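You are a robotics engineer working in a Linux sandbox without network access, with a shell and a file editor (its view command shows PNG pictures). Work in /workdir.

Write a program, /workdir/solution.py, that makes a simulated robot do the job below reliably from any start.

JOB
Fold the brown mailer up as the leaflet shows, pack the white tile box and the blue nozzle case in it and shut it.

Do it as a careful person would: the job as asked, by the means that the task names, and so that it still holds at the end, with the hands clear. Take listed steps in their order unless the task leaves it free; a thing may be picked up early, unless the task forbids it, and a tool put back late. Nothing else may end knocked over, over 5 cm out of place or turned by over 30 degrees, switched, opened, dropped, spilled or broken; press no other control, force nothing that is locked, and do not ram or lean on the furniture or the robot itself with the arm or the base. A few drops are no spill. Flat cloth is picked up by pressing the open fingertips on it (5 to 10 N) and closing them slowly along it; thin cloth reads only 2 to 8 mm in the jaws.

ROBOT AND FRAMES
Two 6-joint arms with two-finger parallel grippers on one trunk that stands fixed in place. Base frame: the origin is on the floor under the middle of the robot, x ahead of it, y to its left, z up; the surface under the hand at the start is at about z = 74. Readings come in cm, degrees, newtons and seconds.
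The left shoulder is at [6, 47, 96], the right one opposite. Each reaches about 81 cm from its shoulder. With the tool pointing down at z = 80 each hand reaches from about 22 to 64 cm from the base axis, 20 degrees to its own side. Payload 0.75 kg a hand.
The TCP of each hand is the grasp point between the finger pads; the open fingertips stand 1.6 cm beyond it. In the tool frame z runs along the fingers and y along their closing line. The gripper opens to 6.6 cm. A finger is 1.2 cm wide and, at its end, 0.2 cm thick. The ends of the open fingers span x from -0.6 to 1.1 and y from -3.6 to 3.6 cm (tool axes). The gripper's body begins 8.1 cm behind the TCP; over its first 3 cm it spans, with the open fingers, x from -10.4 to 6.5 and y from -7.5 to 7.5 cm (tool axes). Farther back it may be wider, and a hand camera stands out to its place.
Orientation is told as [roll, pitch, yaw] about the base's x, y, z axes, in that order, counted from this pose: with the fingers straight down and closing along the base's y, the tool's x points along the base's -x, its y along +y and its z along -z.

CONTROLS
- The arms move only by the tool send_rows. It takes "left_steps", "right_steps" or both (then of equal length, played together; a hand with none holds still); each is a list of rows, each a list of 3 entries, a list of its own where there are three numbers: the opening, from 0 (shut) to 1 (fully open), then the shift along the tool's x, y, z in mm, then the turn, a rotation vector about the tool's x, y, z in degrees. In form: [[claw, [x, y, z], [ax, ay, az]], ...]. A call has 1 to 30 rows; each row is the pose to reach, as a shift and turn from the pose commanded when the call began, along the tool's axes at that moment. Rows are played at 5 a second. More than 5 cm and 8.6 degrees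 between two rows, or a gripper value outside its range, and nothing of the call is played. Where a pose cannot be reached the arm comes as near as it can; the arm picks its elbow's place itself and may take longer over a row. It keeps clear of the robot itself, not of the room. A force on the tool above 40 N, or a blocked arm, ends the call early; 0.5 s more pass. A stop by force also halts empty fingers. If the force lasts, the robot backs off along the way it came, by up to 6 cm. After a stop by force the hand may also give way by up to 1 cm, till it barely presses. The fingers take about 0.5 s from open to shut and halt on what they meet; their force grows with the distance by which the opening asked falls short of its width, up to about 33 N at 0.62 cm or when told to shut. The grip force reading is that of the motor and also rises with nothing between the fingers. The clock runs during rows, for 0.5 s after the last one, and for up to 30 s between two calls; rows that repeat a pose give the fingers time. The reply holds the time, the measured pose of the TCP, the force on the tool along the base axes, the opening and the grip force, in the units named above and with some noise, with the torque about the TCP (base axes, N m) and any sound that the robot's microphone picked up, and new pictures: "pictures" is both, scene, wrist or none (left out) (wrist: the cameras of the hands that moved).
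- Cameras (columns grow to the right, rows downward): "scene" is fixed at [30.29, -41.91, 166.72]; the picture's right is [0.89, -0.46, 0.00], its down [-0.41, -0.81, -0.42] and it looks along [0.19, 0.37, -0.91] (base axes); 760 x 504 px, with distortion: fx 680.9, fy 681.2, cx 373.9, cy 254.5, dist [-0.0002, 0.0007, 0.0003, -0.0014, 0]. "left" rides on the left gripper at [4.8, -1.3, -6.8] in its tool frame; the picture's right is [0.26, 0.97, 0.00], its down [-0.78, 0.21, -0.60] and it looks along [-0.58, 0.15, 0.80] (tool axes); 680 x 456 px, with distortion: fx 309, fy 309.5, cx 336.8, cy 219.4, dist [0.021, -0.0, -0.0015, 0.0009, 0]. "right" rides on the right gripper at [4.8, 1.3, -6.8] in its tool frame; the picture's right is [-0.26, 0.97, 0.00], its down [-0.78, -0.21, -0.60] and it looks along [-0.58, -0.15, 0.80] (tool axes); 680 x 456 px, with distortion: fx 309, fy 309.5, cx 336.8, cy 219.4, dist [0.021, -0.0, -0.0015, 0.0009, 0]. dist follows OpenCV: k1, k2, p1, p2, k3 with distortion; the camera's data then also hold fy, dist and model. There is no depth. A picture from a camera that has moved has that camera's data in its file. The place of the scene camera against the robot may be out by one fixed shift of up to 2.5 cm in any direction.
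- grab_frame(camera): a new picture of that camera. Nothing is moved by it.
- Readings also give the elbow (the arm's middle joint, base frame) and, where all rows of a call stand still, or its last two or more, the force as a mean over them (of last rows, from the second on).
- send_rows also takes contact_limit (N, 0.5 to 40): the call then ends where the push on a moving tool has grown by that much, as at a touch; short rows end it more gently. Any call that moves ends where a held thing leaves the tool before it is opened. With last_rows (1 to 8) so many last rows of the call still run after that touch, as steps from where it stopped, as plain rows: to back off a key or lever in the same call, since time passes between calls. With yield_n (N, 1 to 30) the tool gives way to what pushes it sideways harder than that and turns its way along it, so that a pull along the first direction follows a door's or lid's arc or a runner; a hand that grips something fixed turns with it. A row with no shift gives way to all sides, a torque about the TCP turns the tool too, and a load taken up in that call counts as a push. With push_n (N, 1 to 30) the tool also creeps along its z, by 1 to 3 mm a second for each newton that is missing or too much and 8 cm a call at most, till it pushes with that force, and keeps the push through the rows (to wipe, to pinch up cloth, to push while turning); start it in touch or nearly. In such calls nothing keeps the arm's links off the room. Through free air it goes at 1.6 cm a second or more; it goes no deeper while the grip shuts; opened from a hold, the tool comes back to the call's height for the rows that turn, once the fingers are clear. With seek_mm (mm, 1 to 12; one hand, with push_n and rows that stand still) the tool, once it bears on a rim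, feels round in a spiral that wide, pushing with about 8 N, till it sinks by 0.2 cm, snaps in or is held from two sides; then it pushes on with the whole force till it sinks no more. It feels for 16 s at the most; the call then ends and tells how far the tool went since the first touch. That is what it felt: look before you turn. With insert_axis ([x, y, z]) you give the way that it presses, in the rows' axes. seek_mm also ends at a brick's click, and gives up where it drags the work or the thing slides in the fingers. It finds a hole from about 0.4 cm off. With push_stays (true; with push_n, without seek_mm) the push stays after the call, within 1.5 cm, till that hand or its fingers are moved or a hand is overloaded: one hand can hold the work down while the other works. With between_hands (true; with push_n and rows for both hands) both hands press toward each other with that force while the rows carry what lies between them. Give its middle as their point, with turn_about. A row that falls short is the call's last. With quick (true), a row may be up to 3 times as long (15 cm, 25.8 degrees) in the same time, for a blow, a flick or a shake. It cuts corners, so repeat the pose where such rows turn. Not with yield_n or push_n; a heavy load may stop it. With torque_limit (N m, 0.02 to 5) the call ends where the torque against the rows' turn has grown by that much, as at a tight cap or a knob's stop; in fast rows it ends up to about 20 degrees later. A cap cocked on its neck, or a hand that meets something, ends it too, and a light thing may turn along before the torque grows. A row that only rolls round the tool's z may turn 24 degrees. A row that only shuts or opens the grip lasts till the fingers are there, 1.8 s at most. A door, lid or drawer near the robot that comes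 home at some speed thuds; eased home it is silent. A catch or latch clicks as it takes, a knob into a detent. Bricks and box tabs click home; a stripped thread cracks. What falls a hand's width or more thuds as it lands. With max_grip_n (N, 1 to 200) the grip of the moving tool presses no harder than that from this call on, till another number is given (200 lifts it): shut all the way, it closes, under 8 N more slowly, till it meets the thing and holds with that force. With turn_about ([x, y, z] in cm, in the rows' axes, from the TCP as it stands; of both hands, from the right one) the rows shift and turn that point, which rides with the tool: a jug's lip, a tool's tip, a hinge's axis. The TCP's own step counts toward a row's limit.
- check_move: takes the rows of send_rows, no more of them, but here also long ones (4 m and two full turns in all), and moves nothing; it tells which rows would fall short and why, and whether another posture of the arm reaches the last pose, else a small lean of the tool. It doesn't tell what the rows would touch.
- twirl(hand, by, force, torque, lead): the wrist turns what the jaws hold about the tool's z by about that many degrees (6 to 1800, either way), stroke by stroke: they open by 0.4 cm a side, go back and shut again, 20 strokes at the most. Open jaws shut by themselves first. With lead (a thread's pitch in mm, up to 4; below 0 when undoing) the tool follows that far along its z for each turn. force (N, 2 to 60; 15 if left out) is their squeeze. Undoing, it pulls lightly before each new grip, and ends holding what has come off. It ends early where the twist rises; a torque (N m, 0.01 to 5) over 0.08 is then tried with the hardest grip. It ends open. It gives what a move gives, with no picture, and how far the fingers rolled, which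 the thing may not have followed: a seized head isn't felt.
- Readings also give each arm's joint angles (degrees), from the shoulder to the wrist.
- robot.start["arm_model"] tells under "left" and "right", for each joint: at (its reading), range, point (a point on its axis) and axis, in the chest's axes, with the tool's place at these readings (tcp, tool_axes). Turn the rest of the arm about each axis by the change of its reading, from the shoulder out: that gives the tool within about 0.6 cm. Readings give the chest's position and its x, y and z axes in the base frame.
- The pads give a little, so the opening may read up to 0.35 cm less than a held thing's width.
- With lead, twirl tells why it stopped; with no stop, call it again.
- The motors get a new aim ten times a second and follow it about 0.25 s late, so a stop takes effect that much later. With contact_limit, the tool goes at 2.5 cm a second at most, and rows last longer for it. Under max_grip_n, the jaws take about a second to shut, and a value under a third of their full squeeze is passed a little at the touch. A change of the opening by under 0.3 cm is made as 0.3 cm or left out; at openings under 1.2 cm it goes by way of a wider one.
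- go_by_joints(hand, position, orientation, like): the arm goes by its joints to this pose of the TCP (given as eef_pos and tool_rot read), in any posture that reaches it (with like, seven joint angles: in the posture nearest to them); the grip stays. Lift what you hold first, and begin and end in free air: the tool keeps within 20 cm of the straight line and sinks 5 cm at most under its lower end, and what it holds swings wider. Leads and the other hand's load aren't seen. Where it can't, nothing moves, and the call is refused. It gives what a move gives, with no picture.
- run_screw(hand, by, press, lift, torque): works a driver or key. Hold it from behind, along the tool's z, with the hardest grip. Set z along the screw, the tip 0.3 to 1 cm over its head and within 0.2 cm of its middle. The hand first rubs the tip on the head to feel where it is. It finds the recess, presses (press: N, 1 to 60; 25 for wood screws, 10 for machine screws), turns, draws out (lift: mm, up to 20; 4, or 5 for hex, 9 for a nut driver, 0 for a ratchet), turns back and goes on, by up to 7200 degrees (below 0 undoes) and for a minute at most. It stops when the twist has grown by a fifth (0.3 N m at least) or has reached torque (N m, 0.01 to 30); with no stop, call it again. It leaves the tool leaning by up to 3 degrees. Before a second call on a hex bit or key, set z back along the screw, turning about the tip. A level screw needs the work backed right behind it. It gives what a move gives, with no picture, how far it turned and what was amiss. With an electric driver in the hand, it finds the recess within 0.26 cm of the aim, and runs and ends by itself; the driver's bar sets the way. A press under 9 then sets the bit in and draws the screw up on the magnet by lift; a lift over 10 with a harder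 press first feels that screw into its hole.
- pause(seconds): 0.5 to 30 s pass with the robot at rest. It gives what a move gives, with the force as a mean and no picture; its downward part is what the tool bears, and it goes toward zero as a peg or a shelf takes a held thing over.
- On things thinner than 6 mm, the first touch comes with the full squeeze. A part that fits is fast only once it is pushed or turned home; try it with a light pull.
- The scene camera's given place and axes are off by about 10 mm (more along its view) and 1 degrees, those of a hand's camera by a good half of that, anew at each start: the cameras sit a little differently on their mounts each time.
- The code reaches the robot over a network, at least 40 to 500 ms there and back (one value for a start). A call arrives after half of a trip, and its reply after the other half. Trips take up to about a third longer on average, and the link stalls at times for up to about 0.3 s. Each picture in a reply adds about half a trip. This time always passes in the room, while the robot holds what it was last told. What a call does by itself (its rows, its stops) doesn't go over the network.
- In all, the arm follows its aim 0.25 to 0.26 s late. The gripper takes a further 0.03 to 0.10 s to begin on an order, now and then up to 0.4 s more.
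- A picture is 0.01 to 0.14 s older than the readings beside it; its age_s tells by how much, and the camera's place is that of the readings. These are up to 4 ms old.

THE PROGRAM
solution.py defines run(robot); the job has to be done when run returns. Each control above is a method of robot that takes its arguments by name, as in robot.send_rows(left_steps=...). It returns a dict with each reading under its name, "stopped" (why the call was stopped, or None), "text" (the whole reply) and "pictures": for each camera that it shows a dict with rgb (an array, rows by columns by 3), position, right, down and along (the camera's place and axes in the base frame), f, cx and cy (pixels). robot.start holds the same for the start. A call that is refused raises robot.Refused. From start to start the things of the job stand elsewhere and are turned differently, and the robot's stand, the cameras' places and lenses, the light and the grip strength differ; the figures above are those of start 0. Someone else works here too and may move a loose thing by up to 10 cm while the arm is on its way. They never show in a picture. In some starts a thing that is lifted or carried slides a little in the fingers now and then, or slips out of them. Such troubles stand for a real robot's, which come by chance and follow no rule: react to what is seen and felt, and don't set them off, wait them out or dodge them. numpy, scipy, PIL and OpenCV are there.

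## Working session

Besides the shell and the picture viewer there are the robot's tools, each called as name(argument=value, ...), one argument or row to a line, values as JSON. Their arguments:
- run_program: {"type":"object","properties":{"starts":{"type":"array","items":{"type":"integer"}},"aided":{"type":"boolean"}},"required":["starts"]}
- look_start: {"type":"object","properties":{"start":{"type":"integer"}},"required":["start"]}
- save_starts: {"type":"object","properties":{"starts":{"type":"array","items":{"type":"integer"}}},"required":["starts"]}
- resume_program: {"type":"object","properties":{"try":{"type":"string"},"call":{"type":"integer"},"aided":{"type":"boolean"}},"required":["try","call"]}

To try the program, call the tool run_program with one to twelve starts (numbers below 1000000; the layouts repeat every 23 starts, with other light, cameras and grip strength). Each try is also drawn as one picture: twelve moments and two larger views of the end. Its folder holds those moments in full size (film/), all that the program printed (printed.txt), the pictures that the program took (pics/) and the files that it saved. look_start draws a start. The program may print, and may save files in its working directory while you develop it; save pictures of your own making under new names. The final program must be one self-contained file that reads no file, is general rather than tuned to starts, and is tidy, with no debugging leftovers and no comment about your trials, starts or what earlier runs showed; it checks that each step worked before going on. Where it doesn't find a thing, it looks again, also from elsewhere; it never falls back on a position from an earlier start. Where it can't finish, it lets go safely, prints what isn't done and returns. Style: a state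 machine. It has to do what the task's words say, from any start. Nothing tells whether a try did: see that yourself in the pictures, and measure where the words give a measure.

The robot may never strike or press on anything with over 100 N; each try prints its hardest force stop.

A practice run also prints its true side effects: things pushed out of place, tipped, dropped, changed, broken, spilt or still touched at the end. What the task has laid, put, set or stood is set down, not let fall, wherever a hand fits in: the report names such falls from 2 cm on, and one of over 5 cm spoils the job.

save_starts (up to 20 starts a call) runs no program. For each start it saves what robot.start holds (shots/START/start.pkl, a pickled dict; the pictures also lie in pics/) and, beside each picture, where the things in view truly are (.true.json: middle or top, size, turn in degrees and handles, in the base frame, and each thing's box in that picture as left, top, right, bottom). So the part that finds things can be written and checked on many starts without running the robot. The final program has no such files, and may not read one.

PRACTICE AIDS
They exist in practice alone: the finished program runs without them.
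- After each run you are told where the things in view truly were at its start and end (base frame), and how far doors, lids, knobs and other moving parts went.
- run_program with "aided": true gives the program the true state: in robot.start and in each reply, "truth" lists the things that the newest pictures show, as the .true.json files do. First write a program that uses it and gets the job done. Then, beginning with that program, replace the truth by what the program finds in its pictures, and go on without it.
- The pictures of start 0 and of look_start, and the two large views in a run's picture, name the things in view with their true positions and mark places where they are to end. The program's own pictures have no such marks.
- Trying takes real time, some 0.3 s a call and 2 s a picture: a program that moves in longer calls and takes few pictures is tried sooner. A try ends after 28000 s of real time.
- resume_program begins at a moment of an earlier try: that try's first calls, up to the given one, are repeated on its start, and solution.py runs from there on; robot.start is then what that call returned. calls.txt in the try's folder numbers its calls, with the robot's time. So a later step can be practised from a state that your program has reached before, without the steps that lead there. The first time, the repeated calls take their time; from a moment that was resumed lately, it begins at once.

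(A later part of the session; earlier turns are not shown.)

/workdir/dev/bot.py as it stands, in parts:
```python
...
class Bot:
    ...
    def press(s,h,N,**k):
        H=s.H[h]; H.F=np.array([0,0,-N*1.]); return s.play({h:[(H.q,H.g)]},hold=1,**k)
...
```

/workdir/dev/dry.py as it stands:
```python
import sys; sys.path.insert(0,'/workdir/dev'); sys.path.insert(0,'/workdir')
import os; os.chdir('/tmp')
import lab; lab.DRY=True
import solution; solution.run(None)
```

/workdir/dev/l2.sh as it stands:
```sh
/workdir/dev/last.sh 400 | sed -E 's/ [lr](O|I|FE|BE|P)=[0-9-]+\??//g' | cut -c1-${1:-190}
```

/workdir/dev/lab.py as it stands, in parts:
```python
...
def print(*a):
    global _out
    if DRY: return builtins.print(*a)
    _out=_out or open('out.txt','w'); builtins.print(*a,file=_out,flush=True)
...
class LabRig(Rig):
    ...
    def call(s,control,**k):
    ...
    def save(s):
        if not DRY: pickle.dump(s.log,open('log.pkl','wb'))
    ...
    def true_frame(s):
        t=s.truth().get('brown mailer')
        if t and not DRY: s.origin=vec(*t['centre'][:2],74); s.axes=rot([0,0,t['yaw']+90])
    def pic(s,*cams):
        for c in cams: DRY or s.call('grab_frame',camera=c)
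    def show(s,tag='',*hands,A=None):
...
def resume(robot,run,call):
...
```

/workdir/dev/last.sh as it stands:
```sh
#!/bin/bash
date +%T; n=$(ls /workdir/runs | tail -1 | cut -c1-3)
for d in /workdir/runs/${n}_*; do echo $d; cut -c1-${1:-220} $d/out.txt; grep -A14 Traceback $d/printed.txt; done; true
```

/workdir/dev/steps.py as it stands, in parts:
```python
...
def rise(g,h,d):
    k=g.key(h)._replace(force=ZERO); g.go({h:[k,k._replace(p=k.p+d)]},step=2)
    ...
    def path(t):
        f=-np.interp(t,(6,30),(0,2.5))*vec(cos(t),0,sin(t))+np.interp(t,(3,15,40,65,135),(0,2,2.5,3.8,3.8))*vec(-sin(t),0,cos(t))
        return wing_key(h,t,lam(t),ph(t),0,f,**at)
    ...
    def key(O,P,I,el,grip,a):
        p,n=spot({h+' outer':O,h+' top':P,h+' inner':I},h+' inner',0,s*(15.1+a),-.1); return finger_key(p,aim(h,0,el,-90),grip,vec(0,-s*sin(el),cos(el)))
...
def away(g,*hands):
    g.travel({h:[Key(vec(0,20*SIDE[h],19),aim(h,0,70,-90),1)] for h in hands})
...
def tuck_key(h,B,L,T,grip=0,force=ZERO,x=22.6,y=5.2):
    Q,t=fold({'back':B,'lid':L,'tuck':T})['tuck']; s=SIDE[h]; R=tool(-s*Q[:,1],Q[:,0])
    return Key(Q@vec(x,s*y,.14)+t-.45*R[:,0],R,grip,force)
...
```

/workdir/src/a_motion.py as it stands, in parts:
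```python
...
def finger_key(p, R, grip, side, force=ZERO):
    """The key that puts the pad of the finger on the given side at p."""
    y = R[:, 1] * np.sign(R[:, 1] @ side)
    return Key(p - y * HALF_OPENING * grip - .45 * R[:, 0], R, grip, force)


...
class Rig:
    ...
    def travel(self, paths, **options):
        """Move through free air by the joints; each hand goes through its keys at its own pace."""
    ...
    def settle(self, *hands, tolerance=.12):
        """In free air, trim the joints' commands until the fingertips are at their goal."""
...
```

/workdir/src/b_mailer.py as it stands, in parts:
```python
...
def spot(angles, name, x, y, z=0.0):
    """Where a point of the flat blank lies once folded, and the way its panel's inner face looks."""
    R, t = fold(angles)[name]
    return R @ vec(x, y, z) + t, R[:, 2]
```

View /workdir/start0/pics/000_scene.png

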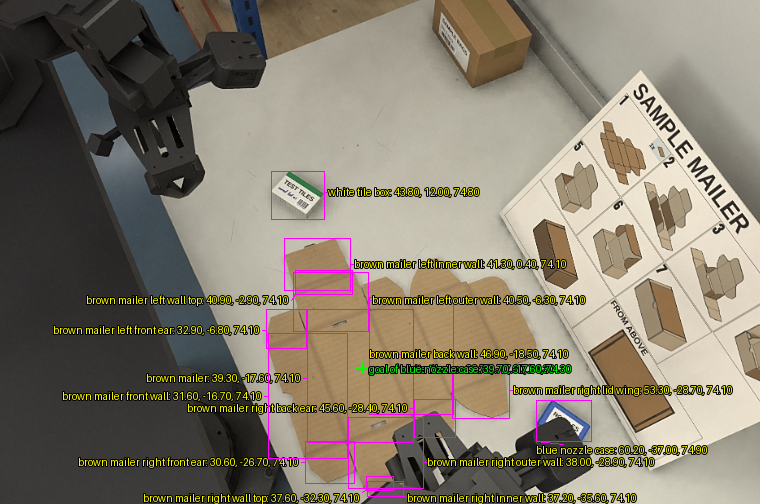

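```bash
cd /workdir && cat >> dev/steps.py <<'EOF'
def stop_key(h,back=0,up=0,F=0,el=62,y=0):
    R=aim(h,0,el,-90); R=rot(R[:,1]*np.sign(R[1,1])*13)@R
    return Key(vec(4.8+back,y,4+up)-1.0*R[:,0],R,.8,-F*EX)
def guide_key(h,L,T,d=3.8,off=0,F=ZERO,y=0,lean=14,el=62):
    p,n=spot({'back':90,'lid':L,'tuck':T},'tuck',19.7+d,y,-off); R=rot([0,-lean,0])@aim(h,0,el,180)
    return finger_key(p,R,1,-EX,F)
def push_force(L,T,d=3.8,k=.25,rest=45):
    tT=k*min(T-rest,.415*T+7); tL=k*(.415*L+7); N=max(0,tT/d); f=(N*(d+8.95*cos(T))-tL)/(8.95*sin(T)); a=L+T
    return N*vec(-cos(a),0,-sin(a))+f*vec(sin(a),0,-cos(a))
def shut2(g,h):
    o=OTHER[h]
    g.travel({o:[stop_key(o,3,9)]}); g.go({o:[stop_key(o,1.2)]},step=2); g.go({o:[stop_key(o)]},dwell=1); g.show('stop',o,h,A={'lid':45,'tuck':80}); g.true_frame()
    g.go({h:[tuck_key(h,90,44,95,0,2*EX-2*EZ)],o:[stop_key(o,F=1.5)]},dwell=1); g.show('tuck 95',o,h,A={'lid':44,'tuck':90})
    g.go({h:[tuck_key(h,90,32,55),tuck_key(h,90,32,55,.2)],o:[stop_key(o)]},dwell=1); g.go({h:[tuck_key(h,90,30,52,.2,y=11)]},step=1.5); g.show('let go',o,h,A={'lid':26,'tuck':48}); g.true_frame()
    L,T=g.A['lid'],g.A['tuck']; k=guide_key(h,L,T,off=3.5)
    g.travel({h:[k._replace(p=k.p+9*SIDE[h]*EY+2*EZ),k]}); g.go({h:[guide_key(h,L,T,off=.8)]},step=1.5); g.settle(h); g.show('above',o,h); g.pic('scene')
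    for L,T in((34,52),(42,60),(47,72),(49,86),(50,100),(51,112),(54,116),(58,115)):
        F=push_force(L,T); g.go({h:[guide_key(h,L,T,F=F)],o:[stop_key(o,F=.8*F[0])]},step=.4,dwell=1); g.show(f'guide {L} {T}',h,o,A={'lid':L,'tuck':T})
    g.true_frame(); R=g.key(h).R; press=lambda L,F,a: finger_key(spot({'back':90,'lid':L},'lid',10.75+a,0,0)[0],R,g.key(h).grip,EX,-F*EZ)
    k=guide_key(h,58,115,F=F); top=spot({'back':90,'lid':58},'lid',10.75+4.6,0,0)[0]; tip=spot({'back':90,'lid':58,'tuck':115},'tuck',23.5,0,0)[0]
    g.go({h:[finger_key(tip,R,.62,-EX,F)]},step=.4,dwell=2,max_grip_n=8); g.show('narrow',h,o)
    for L,F,a in((62,2,5.2),(70,3,5.8),(80,4,6.2),(90,5,6.4),(91,10,6.4)): g.go({h:[press(L,F,a)],o:[stop_key(o)]},step=.4,dwell=1); g.show(f'press {L}',h,o,A={'lid':L,'tuck':90})
    rise(g,h,6*EZ); g.show('lifted',h); g.go({o:[stop_key(o,2),stop_key(o,3,9)]},step=2); away(g,h,o); g.pic('scene'); g.show('end')
EOF
cat > solution.py <<'EOF'
import sys; sys.path.insert(0,'/workdir/dev')
from steps import *
def run(robot):
    g=resume(robot,'044_start11',217); g.true_frame()
    try: body(g)
    except Trouble as e: print('TROUBLE',e); g.pic('scene')
    finally: g.save()
def body(g):
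    shut2(g,'left')
EOF
python3 dev/dry.py | cut -c1-330; sed -n '270,283p' runs/044_start11/calls.txt; tail -5 runs/044_start11/calls.txt; head -5 runs/044_start11/calls.txt
```

```text
stop t=5 apart=9.0 | r [5.8 0.1 3.8] q[42 51 66 35 57 19] tip+/B=0.1 tip+/L=0.2 tip-/B=0.1 f+/B=0.3 f+/L=0.3 f-/B=0.1 f-/L=0.4 | l [-3.8  5.6 11.4] q[  39   42  122  134   79 -117] tip+/T=-0.4 tip-/T=0.1 f+/T=0.3 f-/T=0.3
tuck 95 t=7 apart=8.5 | r [5.8 0.1 3.8] q[42 51 66 35 57 19] tip+/B=0.1 tip+/L=0.2 tip-/B=0.1 f+/B=0.3 f+/L=0.3 f-/B=0.1 f-/L=0.4 | l [-3.2  5.2 10.8] q[  38   44  118  131   79 -127] tip+/T=0.1 tip-/T=-0.5 f+/T=0.1 f+/lW=0.0 f-/T=-0.5
let go t=11 apart=11.3 | r [5.8 0.1 3.8] q[42 51 66 35 57 19] tip+/B=0.1 tip+/L=0.2 tip-/B=0.1 f+/B=0.3 f+/L=0.2 f-/B=0.1 f-/L=0.3 cam/L=-0.5 | l [-2.3 11.  14.3] q[ 28  35 126 122  81 -68] 
   PATH in shut2 apart 1.8 
above t=18 apart=1.0 | r [5.8 0.1 3.8] q[42 51 66 35 57 19] tip+/B=0.1 tip+/L=0.2 tip-/B=0.1 f+/B=0.3 f+/L=0.2 f-/B=0.1 f-/L=0.3 cam/L=-0.5 | l [ 0.6  0.4 16.8] q[ 54  24  88  12  37 135] 
guide 34 52 t=21 apart=1.9 | l [-0.9  0.4 14.7] q[ 56  25  92  12  33 136] tip+/T=-0.2 | r [5.8 0.1 3.8] q[42 51 66 35 57 19] tip+/B=0.1 tip+/L=0.2 tip-/B=0.1 f+/B=0.3 f+/L=0.3 f-/B=0.1 f-/L=0.3 cam/L=0.4
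guide 42 60 t=23 apart=1.7 | l [-1.8  0.4 12.8] q[ 57  26  94  11  29 137] tip+/T=-0.2 | r [5.8 0.1 3.8] q[42 51 66 35 57 19] tip+/B=0.1 tip+/L=0.2 tip-/B=0.1 f+/B=0.3 f+/L=0.3 f-/B=0.1 f-/L=0.4
guide 47 72 t=25 apart=1.4 | l [-2.   0.4 11.2] q[ 57  27  95  12  27 136] tip+/T=-0.2 | r [5.8 0.1 3.8] q[42 51 66 35 57 19] tip+/B=0.1 tip+/L=0.2 tip-/B=0.1 f+/B=0.3 f+/L=0.3 f-/B=0.1 f-/L=0.4
guide 49 86 t=27 apart=1.6 | l [-1.6  0.4 10.1] q[ 57  28  95  13  25 135] tip+/T=-0.2 | r [5.8 0.1 3.8] q[42 51 66 35 57 19] tip+/B=0.1 tip+/L=0.2 tip-/B=0.1 f+/B=0.3 f+/L=0.3 f-/B=0.1 f-/L=0.4
guide 50 100 t=28 apart=1.7 | l [-1.   0.4  9.4] q[ 56  30  95  14  25 133] tip+/T=-0.2 f+/T=0.5 | r [5.8 0.1 3.8] q[42 51 66 35 57 19] tip+/B=0.1 tip+/L=0.2 tip-/B=0.1 f+/B=0.3 f+/L=0.3 f-/B=0.1 f-/L=0.4
guide 51 112 t=30 apart=1.0 | l [-0.3  0.4  8.9] q[ 55  31  94  15  25 132] tip+/T=-0.2 f+/T=0.3 | r [5.8 0.1 3.8] q[42 51 66 35 57 19] tip+/B=0.1 tip+/L=0.2 tip-/B=0.1 f+/B=0.3 f+/L=0.3 f-/B=0.1 f-/L=0.4
guide 54 116 t=31 apart=0.8 | l [-0.1  0.4  8.4] q[ 55  32  94  15  24 131] tip+/T=-0.2 f+/T=0.2 | r [5.8 0.1 3.8] q[42 51 66 35 57 19] tip+/B=0.1 tip+/L=0.3 tip-/B=0.1 f+/B=0.3 f+/L=0.3 f-/B=0.1 f-/L=0.4
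guide 58 115 t=33 apart=1.0 | l [-0.3  0.4  7.8] q[ 55  32  94  15  23 131] tip+/T=-0.2 f+/T=0.2 | r [5.8 0.1 3.8] q[42 51 66 35 57 19] tip+/B=0.1 tip+/L=0.3 tip-/B=0.1 f+/B=0.3 f+/L=0.3 f-/B=0.1 f-/L=0.4
narrow t=35 apart=2.3 | l [-1.5  0.4  7.5] q[ 57  31  96  14  22 133] tip+/T=-0.2 tip-/L=-0.8 f+/T=0.2 f-/L=-0.1 | r [5.8 0.1 3.8] q[42 51 66 35 57 19] tip+/B=0.1 tip+/L=0.3 tip-/B=0.1 f+/B=0.3 f+/L=0.3 f-/B=0.1 f-/L=0.4
press 62 t=36 apart=2.4 | l [-1.8  0.4  8.1] q[ 57  30  96  14  22 134] tip+/T=-0.7 tip-/L=-0.1 f+/T=-0.4 | r [5.8 0.1 3.8] q[42 51 66 35 57 19] tip+/B=0.1 tip+/L=0.3 tip-/B=0.1 f+/B=0.3 f+/L=0.3 f-/B=0.1 f-/L=0.4
press 70 t=38 apart=2.9 | l [-2.7  0.4  7.7] q[ 58  30  98  13  21 136] tip+/T=-0.1 tip-/L=-0.1 f+/T=0.4 | r [5.8 0.1 3.8] q[42 51 66 35 57 19] tip+/B=0.1 tip+/L=0.3 tip-/B=0.1 f+/B=0.3 f+/L=0.4 f-/B=0.1 f-/L=0.4
press 80 t=39 apart=3.5 | l [-3.4  0.4  6.8] q[ 59  31  99  13  19 137] tip-/L=-0.1 | r [5.8 0.1 3.8] q[42 51 66 35 57 19] tip+/B=0.1 tip+/L=0.3 tip-/B=0.1 f+/B=0.3 f+/L=0.3 f-/B=0.1 f-/L=0.4
press 90 t=41 apart=3.6 | l [-3.7  0.4  5.7] q[ 59  32 100  13  17 137] tip-/L=-0.2 | r [5.8 0.1 3.8] q[42 51 66 35 57 19] tip+/B=0.1 tip+/L=0.3 tip-/B=0.1 f+/B=0.3 f+/L=0.4 f-/B=0.1 f-/L=0.4
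press 91 t=42 apart=3.5 | l [-3.7  0.4  5.6] q[ 59  32 100  13  17 137] tip-/L=-0.2 | r [5.8 0.1 3.8] q[42 51 66 35 57 19] tip+/B=0.1 tip+/L=0.3 tip-/B=0.1 f+/B=0.3 f+/L=0.4 f-/B=0.1 f-/L=0.5
lifted t=44 apart=3.2 | l [-3.7  0.4 11.6] q[ 59  25  98  10  26 140] 
end t=49 apart=32.4
236 522.6 s send_rows
237 523.9 s send_rows
238 525.9 s send_rows
239 530.1 s send_rows
240 530.5 s grab_frame
1 3.6 s send_rows
2 5.8 s send_rows
3 9.3 s send_rows
4 11.1 s send_rows
5 12.8 s send_rows
```

```bash
cd /workdir && sed -i 's/def stop_key(h,back=0,up=0,F=0,el=62,y=0):/def stop_key(h,back=0,up=0,F=0,el=56,y=0):/; s/np.sign(R\[1,1\])\*13)@R/np.sign(R[1,1])*21)@R/; s/y=0,lean=14,el=62):/y=0,lean=16,el=40):/' dev/steps.py && python3 dev/dry.py | cut -c1-330
```

```text
stop t=6 apart=10.1 | r [5.7 0.2 3.7] q[39 56 61 43 65 11] tip+/B=0.1 tip+/L=0.4 tip-/B=0.1 f+/B=0.5 f+/L=0.5 f-/B=0.3 | l [-3.8  5.6 11.4] q[  39   42  122  134   79 -117] tip+/T=-0.4 tip-/T=0.1 f+/T=0.3 f-/T=0.3
tuck 95 t=7 apart=9.3 | r [5.7 0.2 3.7] q[39 56 61 43 65 11] tip+/B=0.1 tip+/L=0.4 tip-/B=0.1 f+/B=0.5 f+/L=0.5 f-/B=0.3 | l [-3.2  5.2 10.8] q[  38   44  118  131   79 -127] tip+/T=0.1 tip-/T=-0.5 f+/T=0.1 f+/lW=0.0 f-/T=-0.5
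let go t=12 apart=13.0 | r [5.7 0.2 3.7] q[39 56 61 43 65 11] tip+/B=0.1 tip+/L=0.3 tip-/B=0.1 f+/B=0.5 f+/L=0.5 f-/B=0.3 cam/L=0.5 | l [-2.3 11.  14.3] q[ 28  35 126 122  81 -68] 
above t=17 apart=2.5 | r [5.7 0.2 3.7] q[39 56 61 43 65 11] tip+/B=0.1 tip+/L=0.3 tip-/B=0.1 f+/B=0.5 f+/L=0.5 f-/B=0.3 cam/L=0.5 | l [ 0.6  0.3 16.8] q[ 49  22 104  78  22  66] tip+/T=0.5
guide 34 52 t=19 apart=3.4 | l [-0.9  0.3 14.7] q[ 50  23 107  90  20  54] tip+/T=-0.3 f+/T=-0.0 | r [5.7 0.2 3.7] q[39 56 61 43 65 11] tip+/B=0.1 tip+/L=0.3 tip-/B=0.1 f+/B=0.5 f+/L=0.5 f-/B=0.3
guide 42 60 t=22 apart=3.2 | l [-1.8  0.3 12.8] q[ 51  24 109 101  19  44] tip+/T=-0.3 f+/T=0.1 | r [5.7 0.2 3.7] q[39 56 61 43 65 11] tip+/B=0.1 tip+/L=0.3 tip-/B=0.1 f+/B=0.5 f+/L=0.5 f-/B=0.3
guide 47 72 t=24 apart=2.9 | l [-2.   0.3 11.2] q[ 51  26 110 108  20  36] tip+/T=-0.4 f+/T=0.1 | r [5.7 0.2 3.7] q[39 56 61 43 65 11] tip+/B=0.1 tip+/L=0.3 tip-/B=0.1 f+/B=0.5 f+/L=0.5 f-/B=0.3
guide 49 86 t=25 apart=3.1 | l [-1.6  0.3 10.1] q[ 51  28 109 111  20  33] tip+/T=-0.4 f+/T=0.1 | r [5.7 0.2 3.7] q[39 56 61 43 65 11] tip+/B=0.1 tip+/L=0.3 tip-/B=0.1 f+/B=0.5 f+/L=0.5 f-/B=0.3
guide 50 100 t=27 apart=3.0 | l [-1.   0.3  9.4] q[ 50  30 108 112  21  31] tip+/T=-0.3 f+/T=0.0 | r [5.7 0.2 3.7] q[39 56 61 43 65 11] tip+/B=0.1 tip+/L=0.3 tip-/B=0.1 f+/B=0.5 f+/L=0.5 f-/B=0.3
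guide 51 112 t=28 apart=2.2 | l [-0.3  0.3  8.9] q[ 49  31 107 111  21  31] tip+/T=-0.3 f+/T=-0.0 | r [5.7 0.2 3.7] q[39 56 61 43 65 11] tip+/B=0.1 tip+/L=0.3 tip-/B=0.1 f+/B=0.5 f+/L=0.5 f-/B=0.3
guide 54 116 t=30 apart=1.9 | l [-0.1  0.3  8.4] q[ 49  32 107 112  22  30] tip+/T=-0.3 f+/T=-0.1 | r [5.7 0.2 3.7] q[39 56 61 43 65 11] tip+/B=0.1 tip+/L=0.3 tip-/B=0.1 f+/B=0.5 f+/L=0.5 f-/B=0.3
guide 58 115 t=31 apart=2.0 | l [-0.3  0.3  7.8] q[ 49  32 107 115  22  28] tip+/T=-0.2 f+/T=-0.1 | r [5.7 0.2 3.7] q[39 56 61 43 65 11] tip+/B=0.1 tip+/L=0.3 tip-/B=0.1 f+/B=0.5 f+/L=0.5 f-/B=0.3
narrow t=33 apart=4.2 | l [-1.5  0.3  7.5] q[ 51  32 109 120  22  23] tip+/T=-0.2 tip-/L=-0.8 f+/T=-0.1 f-/L=-0.4 | r [5.7 0.2 3.7] q[39 56 61 43 65 11] tip+/B=0.1 tip+/L=0.3 tip-/B=0.1 f+/B=0.5 f+/L=0.5 f-/B=0.3
press 62 t=35 apart=4.5 | l [-1.8  0.3  7.9] q[ 51  31 109 120  21  24] tip+/T=-0.6 tip-/L=-0.2 f+/T=-0.9 f-/L=0.2 | r [5.7 0.2 3.7] q[39 56 61 43 65 11] tip+/B=0.1 tip+/L=0.3 tip-/B=0.1 f+/B=0.5 f+/L=0.5 f-/B=0.3
press 70 t=36 apart=5.3 | l [-2.6  0.3  7.5] q[ 52  31 111 124  21  20] tip+/T=-0.3 tip-/L=-0.2 f+/T=0.0 f-/L=0.2 | r [5.7 0.2 3.7] q[39 56 61 43 65 11] tip+/B=0.1 tip+/L=0.4 tip-/B=0.1 f+/B=0.5 f+/L=0.6 f-/B=0.3
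press 80 t=38 apart=5.7 | l [-3.3  0.3  6.6] q[ 53  32 112 129  22  15] tip+/F=0.5 tip+/T=0.5 tip-/L=-0.3 f-/L=0.2 | r [5.7 0.2 3.7] q[39 56 61 43 65 11] tip+/B=0.1 tip+/L=0.4 tip-/B=0.1 f+/B=0.5 f+/L=0.6 f-/B=0.3
press 90 t=39 apart=5.8 | l [-3.6  0.3  5.5] q[ 53  33 112 133  23  11] tip-/L=-0.3 f-/L=0.2 | r [5.7 0.2 3.7] q[39 56 61 43 65 11] tip+/B=0.1 tip+/L=0.4 tip-/B=0.1 f+/B=0.5 f-/B=0.3
press 91 t=41 apart=5.8 | l [-3.6  0.3  5.4] q[ 53  34 112 133  23  11] tip-/L=-0.3 f-/L=0.2 | r [5.7 0.2 3.7] q[39 56 61 43 65 11] tip+/B=0.1 tip+/L=0.4 tip-/B=0.1 f+/B=0.5 f-/B=0.3
lifted t=42 apart=5.0 | l [-3.6  0.3 11.4] q[ 53  25 112 113  18  32] 
end t=48 apart=32.4
```

```bash
cd /workdir && sed -i 's/y=0,lean=16,el=40):/y=0,lean=14,el=35):/; s/finger_key(tip,R,.62,-EX,F)/finger_key(tip,R,.8,-EX,F)/; s/((62,2,5.2),(70,3,5.8),(80,4,6.2),(90,5,6.4),(91,10,6.4))/((62,2,4),(70,3,5.2),(80,4,6.2),(90,5,6.4),(91,10,6.4))/' dev/steps.py && python3 dev/dry.py | cut -c1-200 | grep -E "PATH|narrow|press|guide 54"
```

```text
guide 54 116 t=30 apart=1.8 | l [-0.1  0.3  8.2] q[ 47  33 107 118  29  25] tip+/T=-0.3 f+/T=-0.1 | r [5.7 0.2 3.7] q[39 56 61 43 65 11] tip+/B=0.1 tip+/L=0.3 tip-/B=0.1 f+/B=0.5 f+/L=0.5 f-/B=0.3
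narrow t=33 apart=2.9 | l [-0.9  0.3  7.5] q[ 48  34 109 122  29  21] tip+/T=-0.2 tip-/L=-0.1 f+/T=-0.1 f-/L=0.2 | r [5.7 0.2 3.7] q[39 56 61 43 65 11] tip+/B=0.1 tip+/L=0.3 tip-/B=0.1 f+/B=0.5 f+/L=0
press 62 t=34 apart=3.3 | l [-1.3  0.3  7.3] q[ 49  34 109 123  29  19] tip+/F=0.4 tip+/T=-0.4 tip-/L=-0.2 f+/F=0.5 f+/T=-1.3 f-/L=0.0 | r [5.7 0.2 3.7] q[39 56 61 43 65 11] tip+/B=0.1 tip+/L=0.3 tip-
press 70 t=36 apart=4.6 | l [-2.7  0.3  7.2] q[ 50  33 111 128  29  16] tip+/T=0.2 tip-/L=-0.3 f+/T=0.4 f-/L=0.0 | r [5.7 0.2 3.7] q[39 56 61 43 65 11] tip+/B=0.1 tip+/L=0.4 tip-/B=0.1 f+/B=0.5 f+/L=0
press 80 t=38 apart=5.6 | l [-3.9  0.3  6.5] q[ 52  33 113 133  30  12] tip-/L=-0.3 f-/L=0.0 | r [5.7 0.2 3.7] q[39 56 61 43 65 11] tip+/B=0.1 tip+/L=0.4 tip-/B=0.1 f+/B=0.5 f+/L=0.6 f-/B=0.3
press 90 t=39 apart=5.7 | l [-4.2  0.3  5.4] q[ 52  35 113 135  30   9] tip-/L=-0.3 f-/L=0.0 | r [5.7 0.2 3.7] q[39 56 61 43 65 11] tip+/B=0.1 tip+/L=0.4 tip-/B=0.1 f+/B=0.5 f-/B=0.3
press 91 t=40 apart=5.6 | l [-4.2  0.3  5.3] q[ 52  35 113 136  31   9] tip-/L=-0.4 f-/L=-0.0 | r [5.7 0.2 3.7] q[39 56 61 43 65 11] tip+/B=0.1 tip+/L=0.4 tip-/B=0.1 f+/B=0.5 f-/B=0.3
```

resume_program(
  try="044_start11",
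  call=217,
  aided=true,
)

```text
start 11: the program ran to its end; ended at 548 s after 29 calls; force stops 0; side effects: none; picture: runs/045_start11/film.png
truly, at the start (base frame, cm): brown mailer middle [32.0, 5.1, 74.1], turned -94.0 degrees; white tile box middle [40.5, 28.8, 74.8], turned -66.0 degrees; brown mailer inside top [32.4, 5.1, 74.3], turned -94.0 degrees; blue nozzle case middle [42.2, -24.0, 74.9], turned -121.0 degrees; brown mailer right inner wall middle [30.8, -13.0, 74.1], turned to -0.0 degrees (shut 90.0, open 0.0); brown mailer right wall top middle [31.0, -9.7, 74.1], turned to -0.0 degrees (shut 90.0, open 0.0); brown mailer left inner wall middle [33.2, 23.1, 74.1], turned to -0.0 degrees (shut 90.0, open 0.0); brown mailer right outer wall middle [31.2, -6.3, 74.1], turned to -0.0 degrees (shut 90.0, open 0.0); brown mailer right back ear middle [38.9, -5.4, 74.1], turned to 0.0 degrees (shut 90.0, open 0.0); brown mailer left wall top middle [33.0, 19.8, 74.1], turned to -0.0 degrees (shut 90.0, open 0.0); brown mailer left back ear middle [40.2, 14.6, 74.1], turned to 0.0 degrees (shut 90.0, open 0.0); brown mailer left outer wall middle [32.8, 16.5, 74.1], turned to -0.0 degrees (shut 90.0, open 0.0); brown mailer right front ear middle [23.8, -4.4, 74.1], turned to -0.0 degrees (shut 90.0, open 0.0); brown mailer left lid wing middle [47.8, 13.5, 74.1], turned to 0.0 degrees (shut 90.0, open 0.0); brown mailer right lid wing middle [46.5, -5.3, 74.1], turned to 0.0 degrees (shut 90.0, open 0.0); brown mailer back wall middle [39.7, 4.6, 74.1], turned to -0.0 degrees (shut 90.0, open 0.0)
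truly, at the end (base frame, cm): brown mailer middle [36.7, -1.8, 74.1], turned -92.0 degrees; white tile box middle [36.9, 0.7, 75.1], turned -2.0 degrees; blue nozzle case middle [36.7, -4.6, 75.2], turned 178.0 degrees; brown mailer right lid wing middle [36.2, -8.9, 81.4], turned to 91.9 degrees (shut 90.0, open 0.0); brown mailer right wall top middle [36.5, -9.8, 80.3], turned to 87.2 degrees (shut 90.0, open 0.0); brown mailer left wall top middle [36.9, 6.2, 80.3], turned to 88.4 degrees (shut 90.0, open 0.0); brown mailer right outer wall middle [36.5, -10.2, 77.2], turned to 89.6 degrees (shut 90.0, open 0.0); brown mailer left outer wall middle [36.9, 6.5, 77.2], turned to 89.6 degrees (shut 90.0, open 0.0); brown mailer right inner wall middle [36.5, -9.4, 77.3], turned to 92.1 degrees (shut 90.0, open 0.0); brown mailer left inner wall middle [36.9, 5.8, 77.3], turned to 91.0 degrees (shut 90.0, open 0.0); brown mailer left front ear middle [34.3, 6.3, 77.0], turned to 89.4 degrees (shut 90.0, open 0.0); brown mailer tuck flap middle [31.6, -1.7, 85.5], turned to 47.2 degrees (shut 90.0, open 0.0); brown mailer lid middle [37.7, -1.8, 83.1], turned to 49.6 degrees (shut 90.0, open 0.0); brown mailer front wall middle [32.1, -1.7, 77.2], turned to 90.7 degrees (shut 90.0, open 0.0); brown mailer back wall middle [41.3, -1.9, 77.2], turned to 91.2 degrees (shut 90.0, open 0.0); leaflet middle [70.9, -5.9, 87.3], turned -91.0 degrees
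truly, parts that move: brown mailer right inner wall turns from 90 (shut) to 0 (open) degrees: -0 at the start, -0 to 92.1 on the way, 92.1 at the end; brown mailer right wall top turns from 90 (shut) to 0 (open) degrees: -0 at the start, -0 to 87.2 on the way, 87.2 at the end; brown mailer left inner wall turns from 90 (shut) to 0 (open) degrees: -0 at the start, -0 to 91 on the way, 91 at the end; brown mailer right outer wall turns from 90 (shut) to 0 (open) degrees: -0 at the start, -0 to 89.6 on the way, 89.6 at the end; brown mailer right back ear turns from 90 (shut) to 0 (open) degrees: 0 at the start, 0 to 0 on the way, 0 at the end; brown mailer left wall top turns from 90 (shut) to 0 (open) degrees: -0 at the start, -0 to 88.5 on the way, 88.4 at the end; brown mailer left back ear turns from 90 (shut) to 0 (open) degrees: 0 at the start, 0 to 89.4 on the way, 89.4 at the end; brown mailer left outer wall turns from 90 (shut) to 0 (open) degrees: -0 at the start, -0 to 89.6 on the way, 89.6 at the end
```

```bash
cd /workdir && dev/l2.sh 200
```

```text
14:04:09
/workdir/runs/045_start11
#220 stop t=497.0 |r[5.7 0.1 3.2] d[-0.1 -0.1 -0.5] F[17 13 -8] w5.3 |l[-4.4  5.6 11. ] d[-0.6  0.  -0.4] F[0 0 5] w0.2 |box[36.1, -1.4] 0 t2 F=90? B=91 L=49 lW=92 T=74 rW=92
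#221 tuck 95 t=498.6 |r[5.7 0.2 3.4] d[-0.   0.  -0.3] F[ 0 -2 -3] w5.3 |l[-2.9  5.1 11. ] d[ 0.3 -0.1  0.1] F[-8  3  9] w0.2 |box[36.1, -1.9] -1 F=90? B=90 L=44 lW=92 T=94 rW=92
#223 let go t=503.7 |r[5.8 0.5 3.7] d[0.  0.3 0. ] F[ 6  5 -4] w5.3 |l[-2.4 11.  14.4] d[-0.2 -0.   0.1] F[  6  -3 -10] w1.29 |box[36.0, -1.6] -1 F=90 B=90 L=10 lW=92 T=55? rW=92
#227 above t=511.8 |r[5.8 0.8 3.8] d[0.  0.3 0.1] F[ 4  4 -4] w5.3 |l[ 3.4  0.2 17.9] d[ 0.1 -0.1 -0.1] F[-8  8  2] w6.59 |box[36.0, -1.6] -1 F=90? B=90 L=12 lW=92 T=51 rW=92
#229 guide 34 52 t=516.4 |l[-0.9  0.3 14.1] d[ 0.   0.  -0.4] F[ 5 -5 -3] w6.59 |r[5.7 0.2 3.2] d[-0.1 -0.  -0.5] F[15 13 -8] w5.3 |box[36.0, -1.6] -1 F=90? B=91 L=39 lW=92 T=55 rW=92
#230 guide 42 60 t=518.8 |l[-1.4  0.4 12.4] d[ 0.4  0.2 -0.3] F[ 0 -1  5] w6.59 |r[5.7 0.2 3.2] d[-0.1 -0.  -0.5] F[16 13 -8] w5.3 |box[36.0, -1.6] -1 F=90 B=91 L=50 lW=92 T=57 rW=92
#231 guide 47 72 t=520.9 |l[-1.4  0.5 10.8] d[ 0.6  0.2 -0.3] F[-1  0  6] w6.59 |r[5.6 0.2 3.3] d[-0.2  0.  -0.4] F[ 8  6 -7] w5.3 |box[36.0, -1.6] -1 F=90 B=91 L=62 lW=92 T=57 rW=92
#232 guide 49 86 t=522.7 |l[-0.8  0.6  9.8] d[ 0.8  0.3 -0.2] F[-8  6  5] w6.59 |r[5.5 0.2 3.3] d[-0.2 -0.  -0.4] F[18 12 -7] w5.3 |box[35.9, -1.6] -2 F=90 B=91 L=73 lW=92 T=51 rW=92
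#233 guide 50 100 t=524.4 |l[-0.8  0.1  9.1] d[ 0.1 -0.1 -0.2] F[-12   5   7] w6.59 |r[5.6 0.3 3.8] d[-0.1  0.1  0.1] F[ 1 -3 -3] w5.3 |box[36.0, -1.6] -2 F=90 B=90 L=78 lW=92 T=51 rW=92
#234 guide 51 112 t=526.2 |l[-0.7 -0.2  8.6] d[-0.4 -0.5 -0.2] F[-14   5   7] w6.59 |r[5.9 0.2 3.8] d[ 0.1 -0.   0.1] F[12  5 -4] w5.3 |box[36.2, -1.7] -1 F=90 B=90 L=82 lW=92 T=50 rW=92
#235 guide 54 116 t=527.7 |l[-0.7 -0.3  8.1] d[-0.6 -0.5 -0.2] F[-11   5   6] w6.59 |r[5.9 0.2 3.8] d[ 0.2 -0.   0.1] F[16  8 -6] w5.3 |box[36.2, -1.7] -1 t1 F=90 B=90 L=85 lW=92 T=50 rW=92
#236 guide 58 115 t=529.3 |l[-0.6 -0.3  7.9] d[-0.3 -0.5  0.2] F[-12   3  10] w6.59 |r[6.  0.1 3.9] d[ 0.3 -0.1  0.2] F[13  4 -5] w5.3 |box[36.3, -1.7] -1 F=90 B=90 L=86 lW=92 T=44 rW=92
#237 narrow t=530.9 |l[-1.2 -0.2  7.6] d[-0.3 -0.4  0.1] F[-4 -2  6] w5.58 |r[5.9 0.1 3.9] d[ 0.4 -0.2  0.2] F[12  5 -4] w5.3 |box[36.4, -1.7] -1 F=90 B=89 L=87 lW=92 T=39 rW=92
#238 press 62 t=532.4 |l[-1.6 -0.3  7.6] d[-0.3 -0.5  0.3] F[ 2 -4  9] w5.3 |r[5.9 0.4 4.2] d[0.1 0.2 0.5] F[-11  -9   4] w5.3 |box[36.4, -1.7] -1 F=90 B=89 L=87 lW=92 T=36 rW=92
#239 press 70 t=534.4 |l[-2.8  0.4  6.4] d[-0.2  0.2 -0.8] F[ 5 -6 -7] w5.3 |r[6.1 0.3 4.2] d[0.3 0.1 0.5] F[-10  -8   4] w5.3 |box[36.7, -1.7] -2 F=91 B=90 L=86 lW=92 T=50 rW=92
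#240 press 80 t=536.4 |l[-3.3  0.6  6.2] d[ 0.7  0.3 -0.3] F[ 6 -5  1] w5.34 |r[6.1 0.3 4.2] d[0.3 0.1 0.5] F[-9 -8  3] w5.3 |box[36.7, -1.7] -2 F=91 B=91 L=86 lW=92 T=45 rW=92
#241 press 90 t=538.1 |l[-3.3  0.5  6.1] d[1.  0.2 0.7] F[-1  3 19] w5.34 |r[6.1 0.3 4.2] d[0.4 0.1 0.5] F[-7 -6  3] w5.3 |box[36.7, -1.8] -2 F=91 B=91 L=86 lW=92 T=46 rW=92
#242 press 91 t=539.4 |l[-3.3  0.6  6. ] d[0.9 0.3 0.7] F[-3  5 23] w5.46 |r[6.1 0.3 4.2] d[0.4 0.1 0.5] F[-7 -7  3] w5.3 |box[36.7, -1.8] -2 F=91 B=91 L=86 lW=92 T=45 rW=92
#243 lifted t=541.4 |l[-4.1  0.3 11.2] d[ 0.2  0.1 -0. ] F[ 6 -8 -7] w5.3 |box[36.7, -1.8] -2 F=91 B=91 L=56 lW=92 T=46 rW=92
#246 end t=547.2 |box[36.7, -1.8] -2 F=91? B=91? L=50 lW=92 T=47 rW=92
```

```bash
cd /workdir && ls runs/045_start11 runs/045_start11/film runs/045_start11/pics
```

```text
runs/045_start11:
calls.txt
film
film.png
log.pkl
out.txt
pics
printed.txt
solution.py

runs/045_start11/film:
00_370s.png
01_390s.png
02_416s.png
03_416s.png
04_441s.png
05_466s.png
06_494s.png
07_512s.png
08_539s.png
09_539s.png
10_548s.png
11_548s.png

runs/045_start11/pics:
284_scene.json
284_scene.png
303_scene.json
303_scene.png
```

View /workdir/runs/045_start11/film.png

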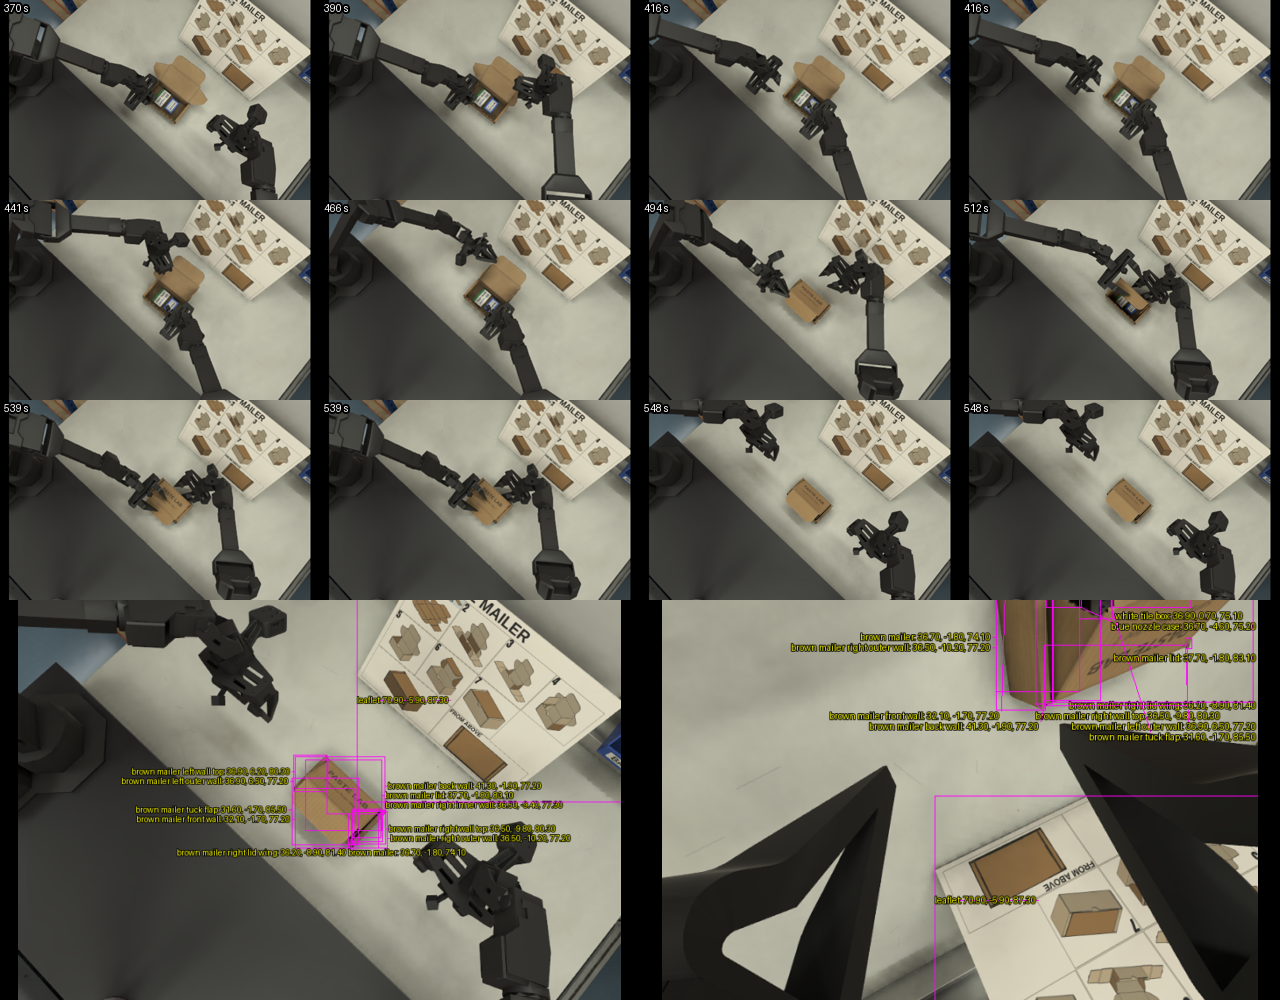

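```bash
cd /workdir && cat >> dev/steps.py <<'EOF'
def lid_key(h,L,F=0,off=0,a=6.3,y=0):
    R=aim(h,0,50,180); p,n=spot({'back':90,'lid':L},'lid',10.75+a,y,-off); return Key(p-.45*R[:,0]+.35*EZ,R,0,F*n)
def shut3(g,h):
    o=OTHER[h]
    g.travel({o:[stop_key(o,3,9)]}); g.go({o:[stop_key(o,1.2)]},step=2); g.go({o:[stop_key(o)]},dwell=1); g.show('stop',o,h,A={'lid':45,'tuck':80}); g.true_frame()
    for L,T,F in((45,95,(2,0,-2)),(46,104,(2.5,0,-1.5)),(47,112,(3,0,-1.5)),(48,118,(4,0,-1.5)),(53,118,(4,0,-1.5)),(58,116,(3.5,0,-1.5)),(62,113,(2,0,-2))):
        g.go({h:[tuck_key(h,90,L,T,0,vec(*F))],o:[stop_key(o,F=.8*F[0])]},step=.4,turn=4,dwell=1); g.show(f'tuck {L} {T}',o,h,A={'lid':L,'tuck':T})
    g.go({h:[tuck_key(h,90,62,106,0,-2*EZ)],o:[stop_key(o)]},step=.4,turn=4,dwell=1); g.show('rest',o,h,A={'lid':62,'tuck':106}); g.pic('scene')
    g.go({o:[stop_key(o,1.5),stop_key(o,2,8)]},step=2); g.travel({o:[lid_key(o,62,off=3)]}); g.true_frame(); g.go({o:[lid_key(o,62,off=.5),lid_key(o,62,1.5)]},dwell=1); g.show('on lid',o,h)
    k=tuck_key(h,90,62,106,.1); k=k._replace(p=k.p-.3*EX); g.go({h:[k]},dwell=2); g.show('opened',o,h); g.go({h:[k._replace(p=k.p+4*SIDE[h]*EY+.5*EZ)]},step=.7); g.show('out',o,h); g.true_frame()
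    for L,F in((70,2.5),(80,3.5),(90,5),(91,10)): g.go({o:[lid_key(o,L,F)]},step=.4,dwell=1); g.show(f'press {L}',o,A={'lid':L,'tuck':90})
    rise(g,o,6*EZ); g.show('lifted',o); away(g,h,o); g.pic('scene'); g.show('end'); g.call('pause',seconds=10); g.pic('scene'); g.show('later')
EOF
sed -i 's/shut2(g/shut3(g/' solution.py && python3 dev/dry.py | cut -c1-330
```

```text
stop t=6 apart=10.1 | r [5.7 0.2 3.7] q[39 56 61 43 65 11] tip+/B=0.1 tip+/L=0.4 tip-/B=0.1 f+/B=0.5 f+/L=0.5 f-/B=0.3 | l [-3.8  5.6 11.4] q[  39   42  122  134   79 -117] tip+/T=-0.4 tip-/T=0.1 f+/T=0.3 f-/T=0.3
tuck 45 95 t=7 apart=9.3 | r [5.7 0.2 3.7] q[39 56 61 43 65 11] tip+/B=0.1 tip+/L=0.4 tip-/B=0.1 f+/B=0.5 f+/L=0.5 f-/B=0.3 | l [-3.3  5.2 10.7] q[  38   44  118  131   79 -128] tip+/T=-0.1 tip-/T=-0.2 f+/T=-0.1 f+/lW=0.0 f-/T=-0.2
tuck 46 104 t=9 apart=9.0 | r [5.7 0.2 3.7] q[39 56 61 43 65 11] tip+/B=0.1 tip+/L=0.3 tip-/B=0.1 f+/B=0.5 f+/L=0.5 f-/B=0.3 | l [-3.   5.2 10.3] q[  37   45  118  131   79 -138] tip+/T=-0.1 tip-/T=-0.2 f+/T=-0.1 f+/lW=-0.7 f-/T=-0.2
tuck 47 112 t=11 apart=8.7 | r [5.7 0.2 3.7] q[39 56 61 43 65 11] tip+/B=0.1 tip+/L=0.3 tip-/B=0.1 f+/B=0.5 f+/L=0.5 f-/B=0.3 | l [-2.8  5.2 10.1] q[  37   45  117  131   79 -147] tip+/T=-0.1 tip-/T=-0.2 f+/T=-0.1 f+/lW=-0.7 f-/T=-0.2 f-/lW=0.3
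tuck 48 118 t=12 apart=8.5 | r [5.7 0.2 3.7] q[39 56 61 43 65 11] tip+/B=0.1 tip+/L=0.3 tip-/B=0.1 f+/B=0.5 f+/L=0.5 f-/B=0.3 | l [-2.6  5.2  9.9] q[  37   46  117  130   79 -154] tip+/T=-0.0 tip-/T=-0.3 f+/L=0.6 f+/T=-0.0 f+/lW=-0.7 f-/T=-0.3 f-/lW=-0.6
tuck 53 118 t=13 apart=8.5 | r [5.7 0.2 3.7] q[39 56 61 43 65 11] tip+/B=0.1 tip+/L=0.3 tip-/B=0.1 f+/B=0.5 f+/L=0.5 f-/B=0.3 | l [-2.9  5.2  9.2] q[  37   47  117  131   80 -160] tip+/T=-0.0 tip-/T=-0.3 f+/T=-0.0 f+/lW=-0.7 f-/T=-0.3 f-/lW=-0.6
tuck 58 116 t=15 apart=8.6 | r [5.7 0.2 3.7] q[39 56 61 43 65 11] tip+/B=0.1 tip+/L=0.3 tip-/B=0.1 f+/B=0.5 f+/L=0.5 f-/B=0.3 | l [-3.2  5.2  8.6] q[  38   48  117  131   80 -164] tip+/T=-0.1 tip-/T=-0.3 f+/T=-0.1 f+/lW=-0.7 f+/lP=0.5 f-/T=-0.3 f-/lW=0.1 f-/lP=0.6
tuck 62 113 t=16 apart=8.7 | r [5.7 0.2 3.7] q[39 56 61 43 65 11] tip+/B=0.1 tip+/L=0.3 tip-/B=0.1 f+/B=0.5 f+/L=0.5 f-/B=0.3 | l [-3.5  5.2  8. ] q[  38   49  117  132   81 -166] tip+/T=-0.1 tip-/T=-0.2 f+/T=-0.1 f+/lFE=0.4 f+/lW=-0.7 f+/lO=0.1 f+/lP=-0.1 f+/lI=0.2 f-/F=0.4 f-/T=-0.2 f-/lFE=0.4 f-/lW=0.3 f-/lO=0.2 f-/lP=0.1 f-/
rest t=18 apart=9.1 | r [5.7 0.2 3.7] q[39 56 61 43 65 11] tip+/B=0.1 tip+/L=0.3 tip-/B=0.1 f+/B=0.5 f+/L=0.5 f-/B=0.3 | l [-3.8  5.2  8.1] q[  38   49  117  132   81 -159] tip+/T=-0.1 tip-/T=-0.2 f+/F=0.6 f+/T=-0.1 f+/lFE=0.4 f+/lW=-0.7 f+/lO=-0.2 f+/lP=-0.2 f+/lI=0.1 f-/F=0.5 f-/T=-0.2 f-/lFE=0.5 f-/lW=0.5 f-/lO=0.3 f-/lP=0.1 
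on lid t=25 apart=5.7 | r [-0.9 -0.3  9.4] q[ 48  29 102  58  29  89] tip+/L=0.1 tip-/L=0.0 f-/L=0.4 | l [-3.8  5.2  8.1] q[  38   49  117  132   81 -159] tip+/T=-0.1 tip-/T=-0.2 f+/F=0.6 f+/T=-0.1 f+/lFE=0.4 f+/lW=-0.7 f+/lO=-0.2 f+/lP=-0.2 f+/lI=0.1 f-/F=0.5 f-/T=-0.2 f-/lFE=0.5 f-/lW=0.5 f-/lO=0.3 f-/lP=0.1 f-/lI=0.3
opened t=26 apart=5.7 | r [-0.9 -0.3  9.4] q[ 48  29 102  58  29  89] tip+/L=0.1 tip-/L=0.0 f-/L=0.4 | l [-4.1  5.2  8.1] q[  39   48  118  133   81 -159] tip+/T=-0.0 tip-/T=0.4 f+/F=0.5 f+/T=-0.0 f+/lFE=0.3 f+/lW=-0.7 f+/lO=-0.5 f+/lP=-0.2 f+/lI=0.1 f-/F=0.4 f-/T=0.4 f-/lFE=0.5 f-/lO=0.3 f-/lP=0.4 f-/lI=0.5
out t=28 apart=9.2 | r [-0.9 -0.3  9.4] q[ 48  29 102  58  29  89] tip+/L=0.1 tip-/L=0.0 f-/L=0.4 | l [-4.1  9.2  8.6] q[  33   47  123  127   84 -162] 
press 70 t=30 apart=9.0 | r [-1.2 -0.3  8.6] q[ 48  29 103  60  28  86] tip+/L=0.1 tip-/L=0.0 f-/L=0.6
press 80 t=31 apart=9.0 | r [-1.5 -0.3  7.5] q[ 48  30 104  63  27  83] tip+/L=0.1 tip-/L=0.1
press 90 t=33 apart=9.0 | r [-1.7 -0.3  6.5] q[ 49  32 104  66  26  80] tip+/L=0.1 tip-/L=0.1
press 91 t=34 apart=9.0 | r [-1.7 -0.3  6.3] q[ 49  32 104  66  26  80] tip+/L=0.1 tip-/L=0.1
lifted t=36 apart=10.0 | r [-1.7 -0.3 12.3] q[ 49  24 103  53  30  95] 
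end t=41 apart=32.4
later t=42 apart=32.4
```

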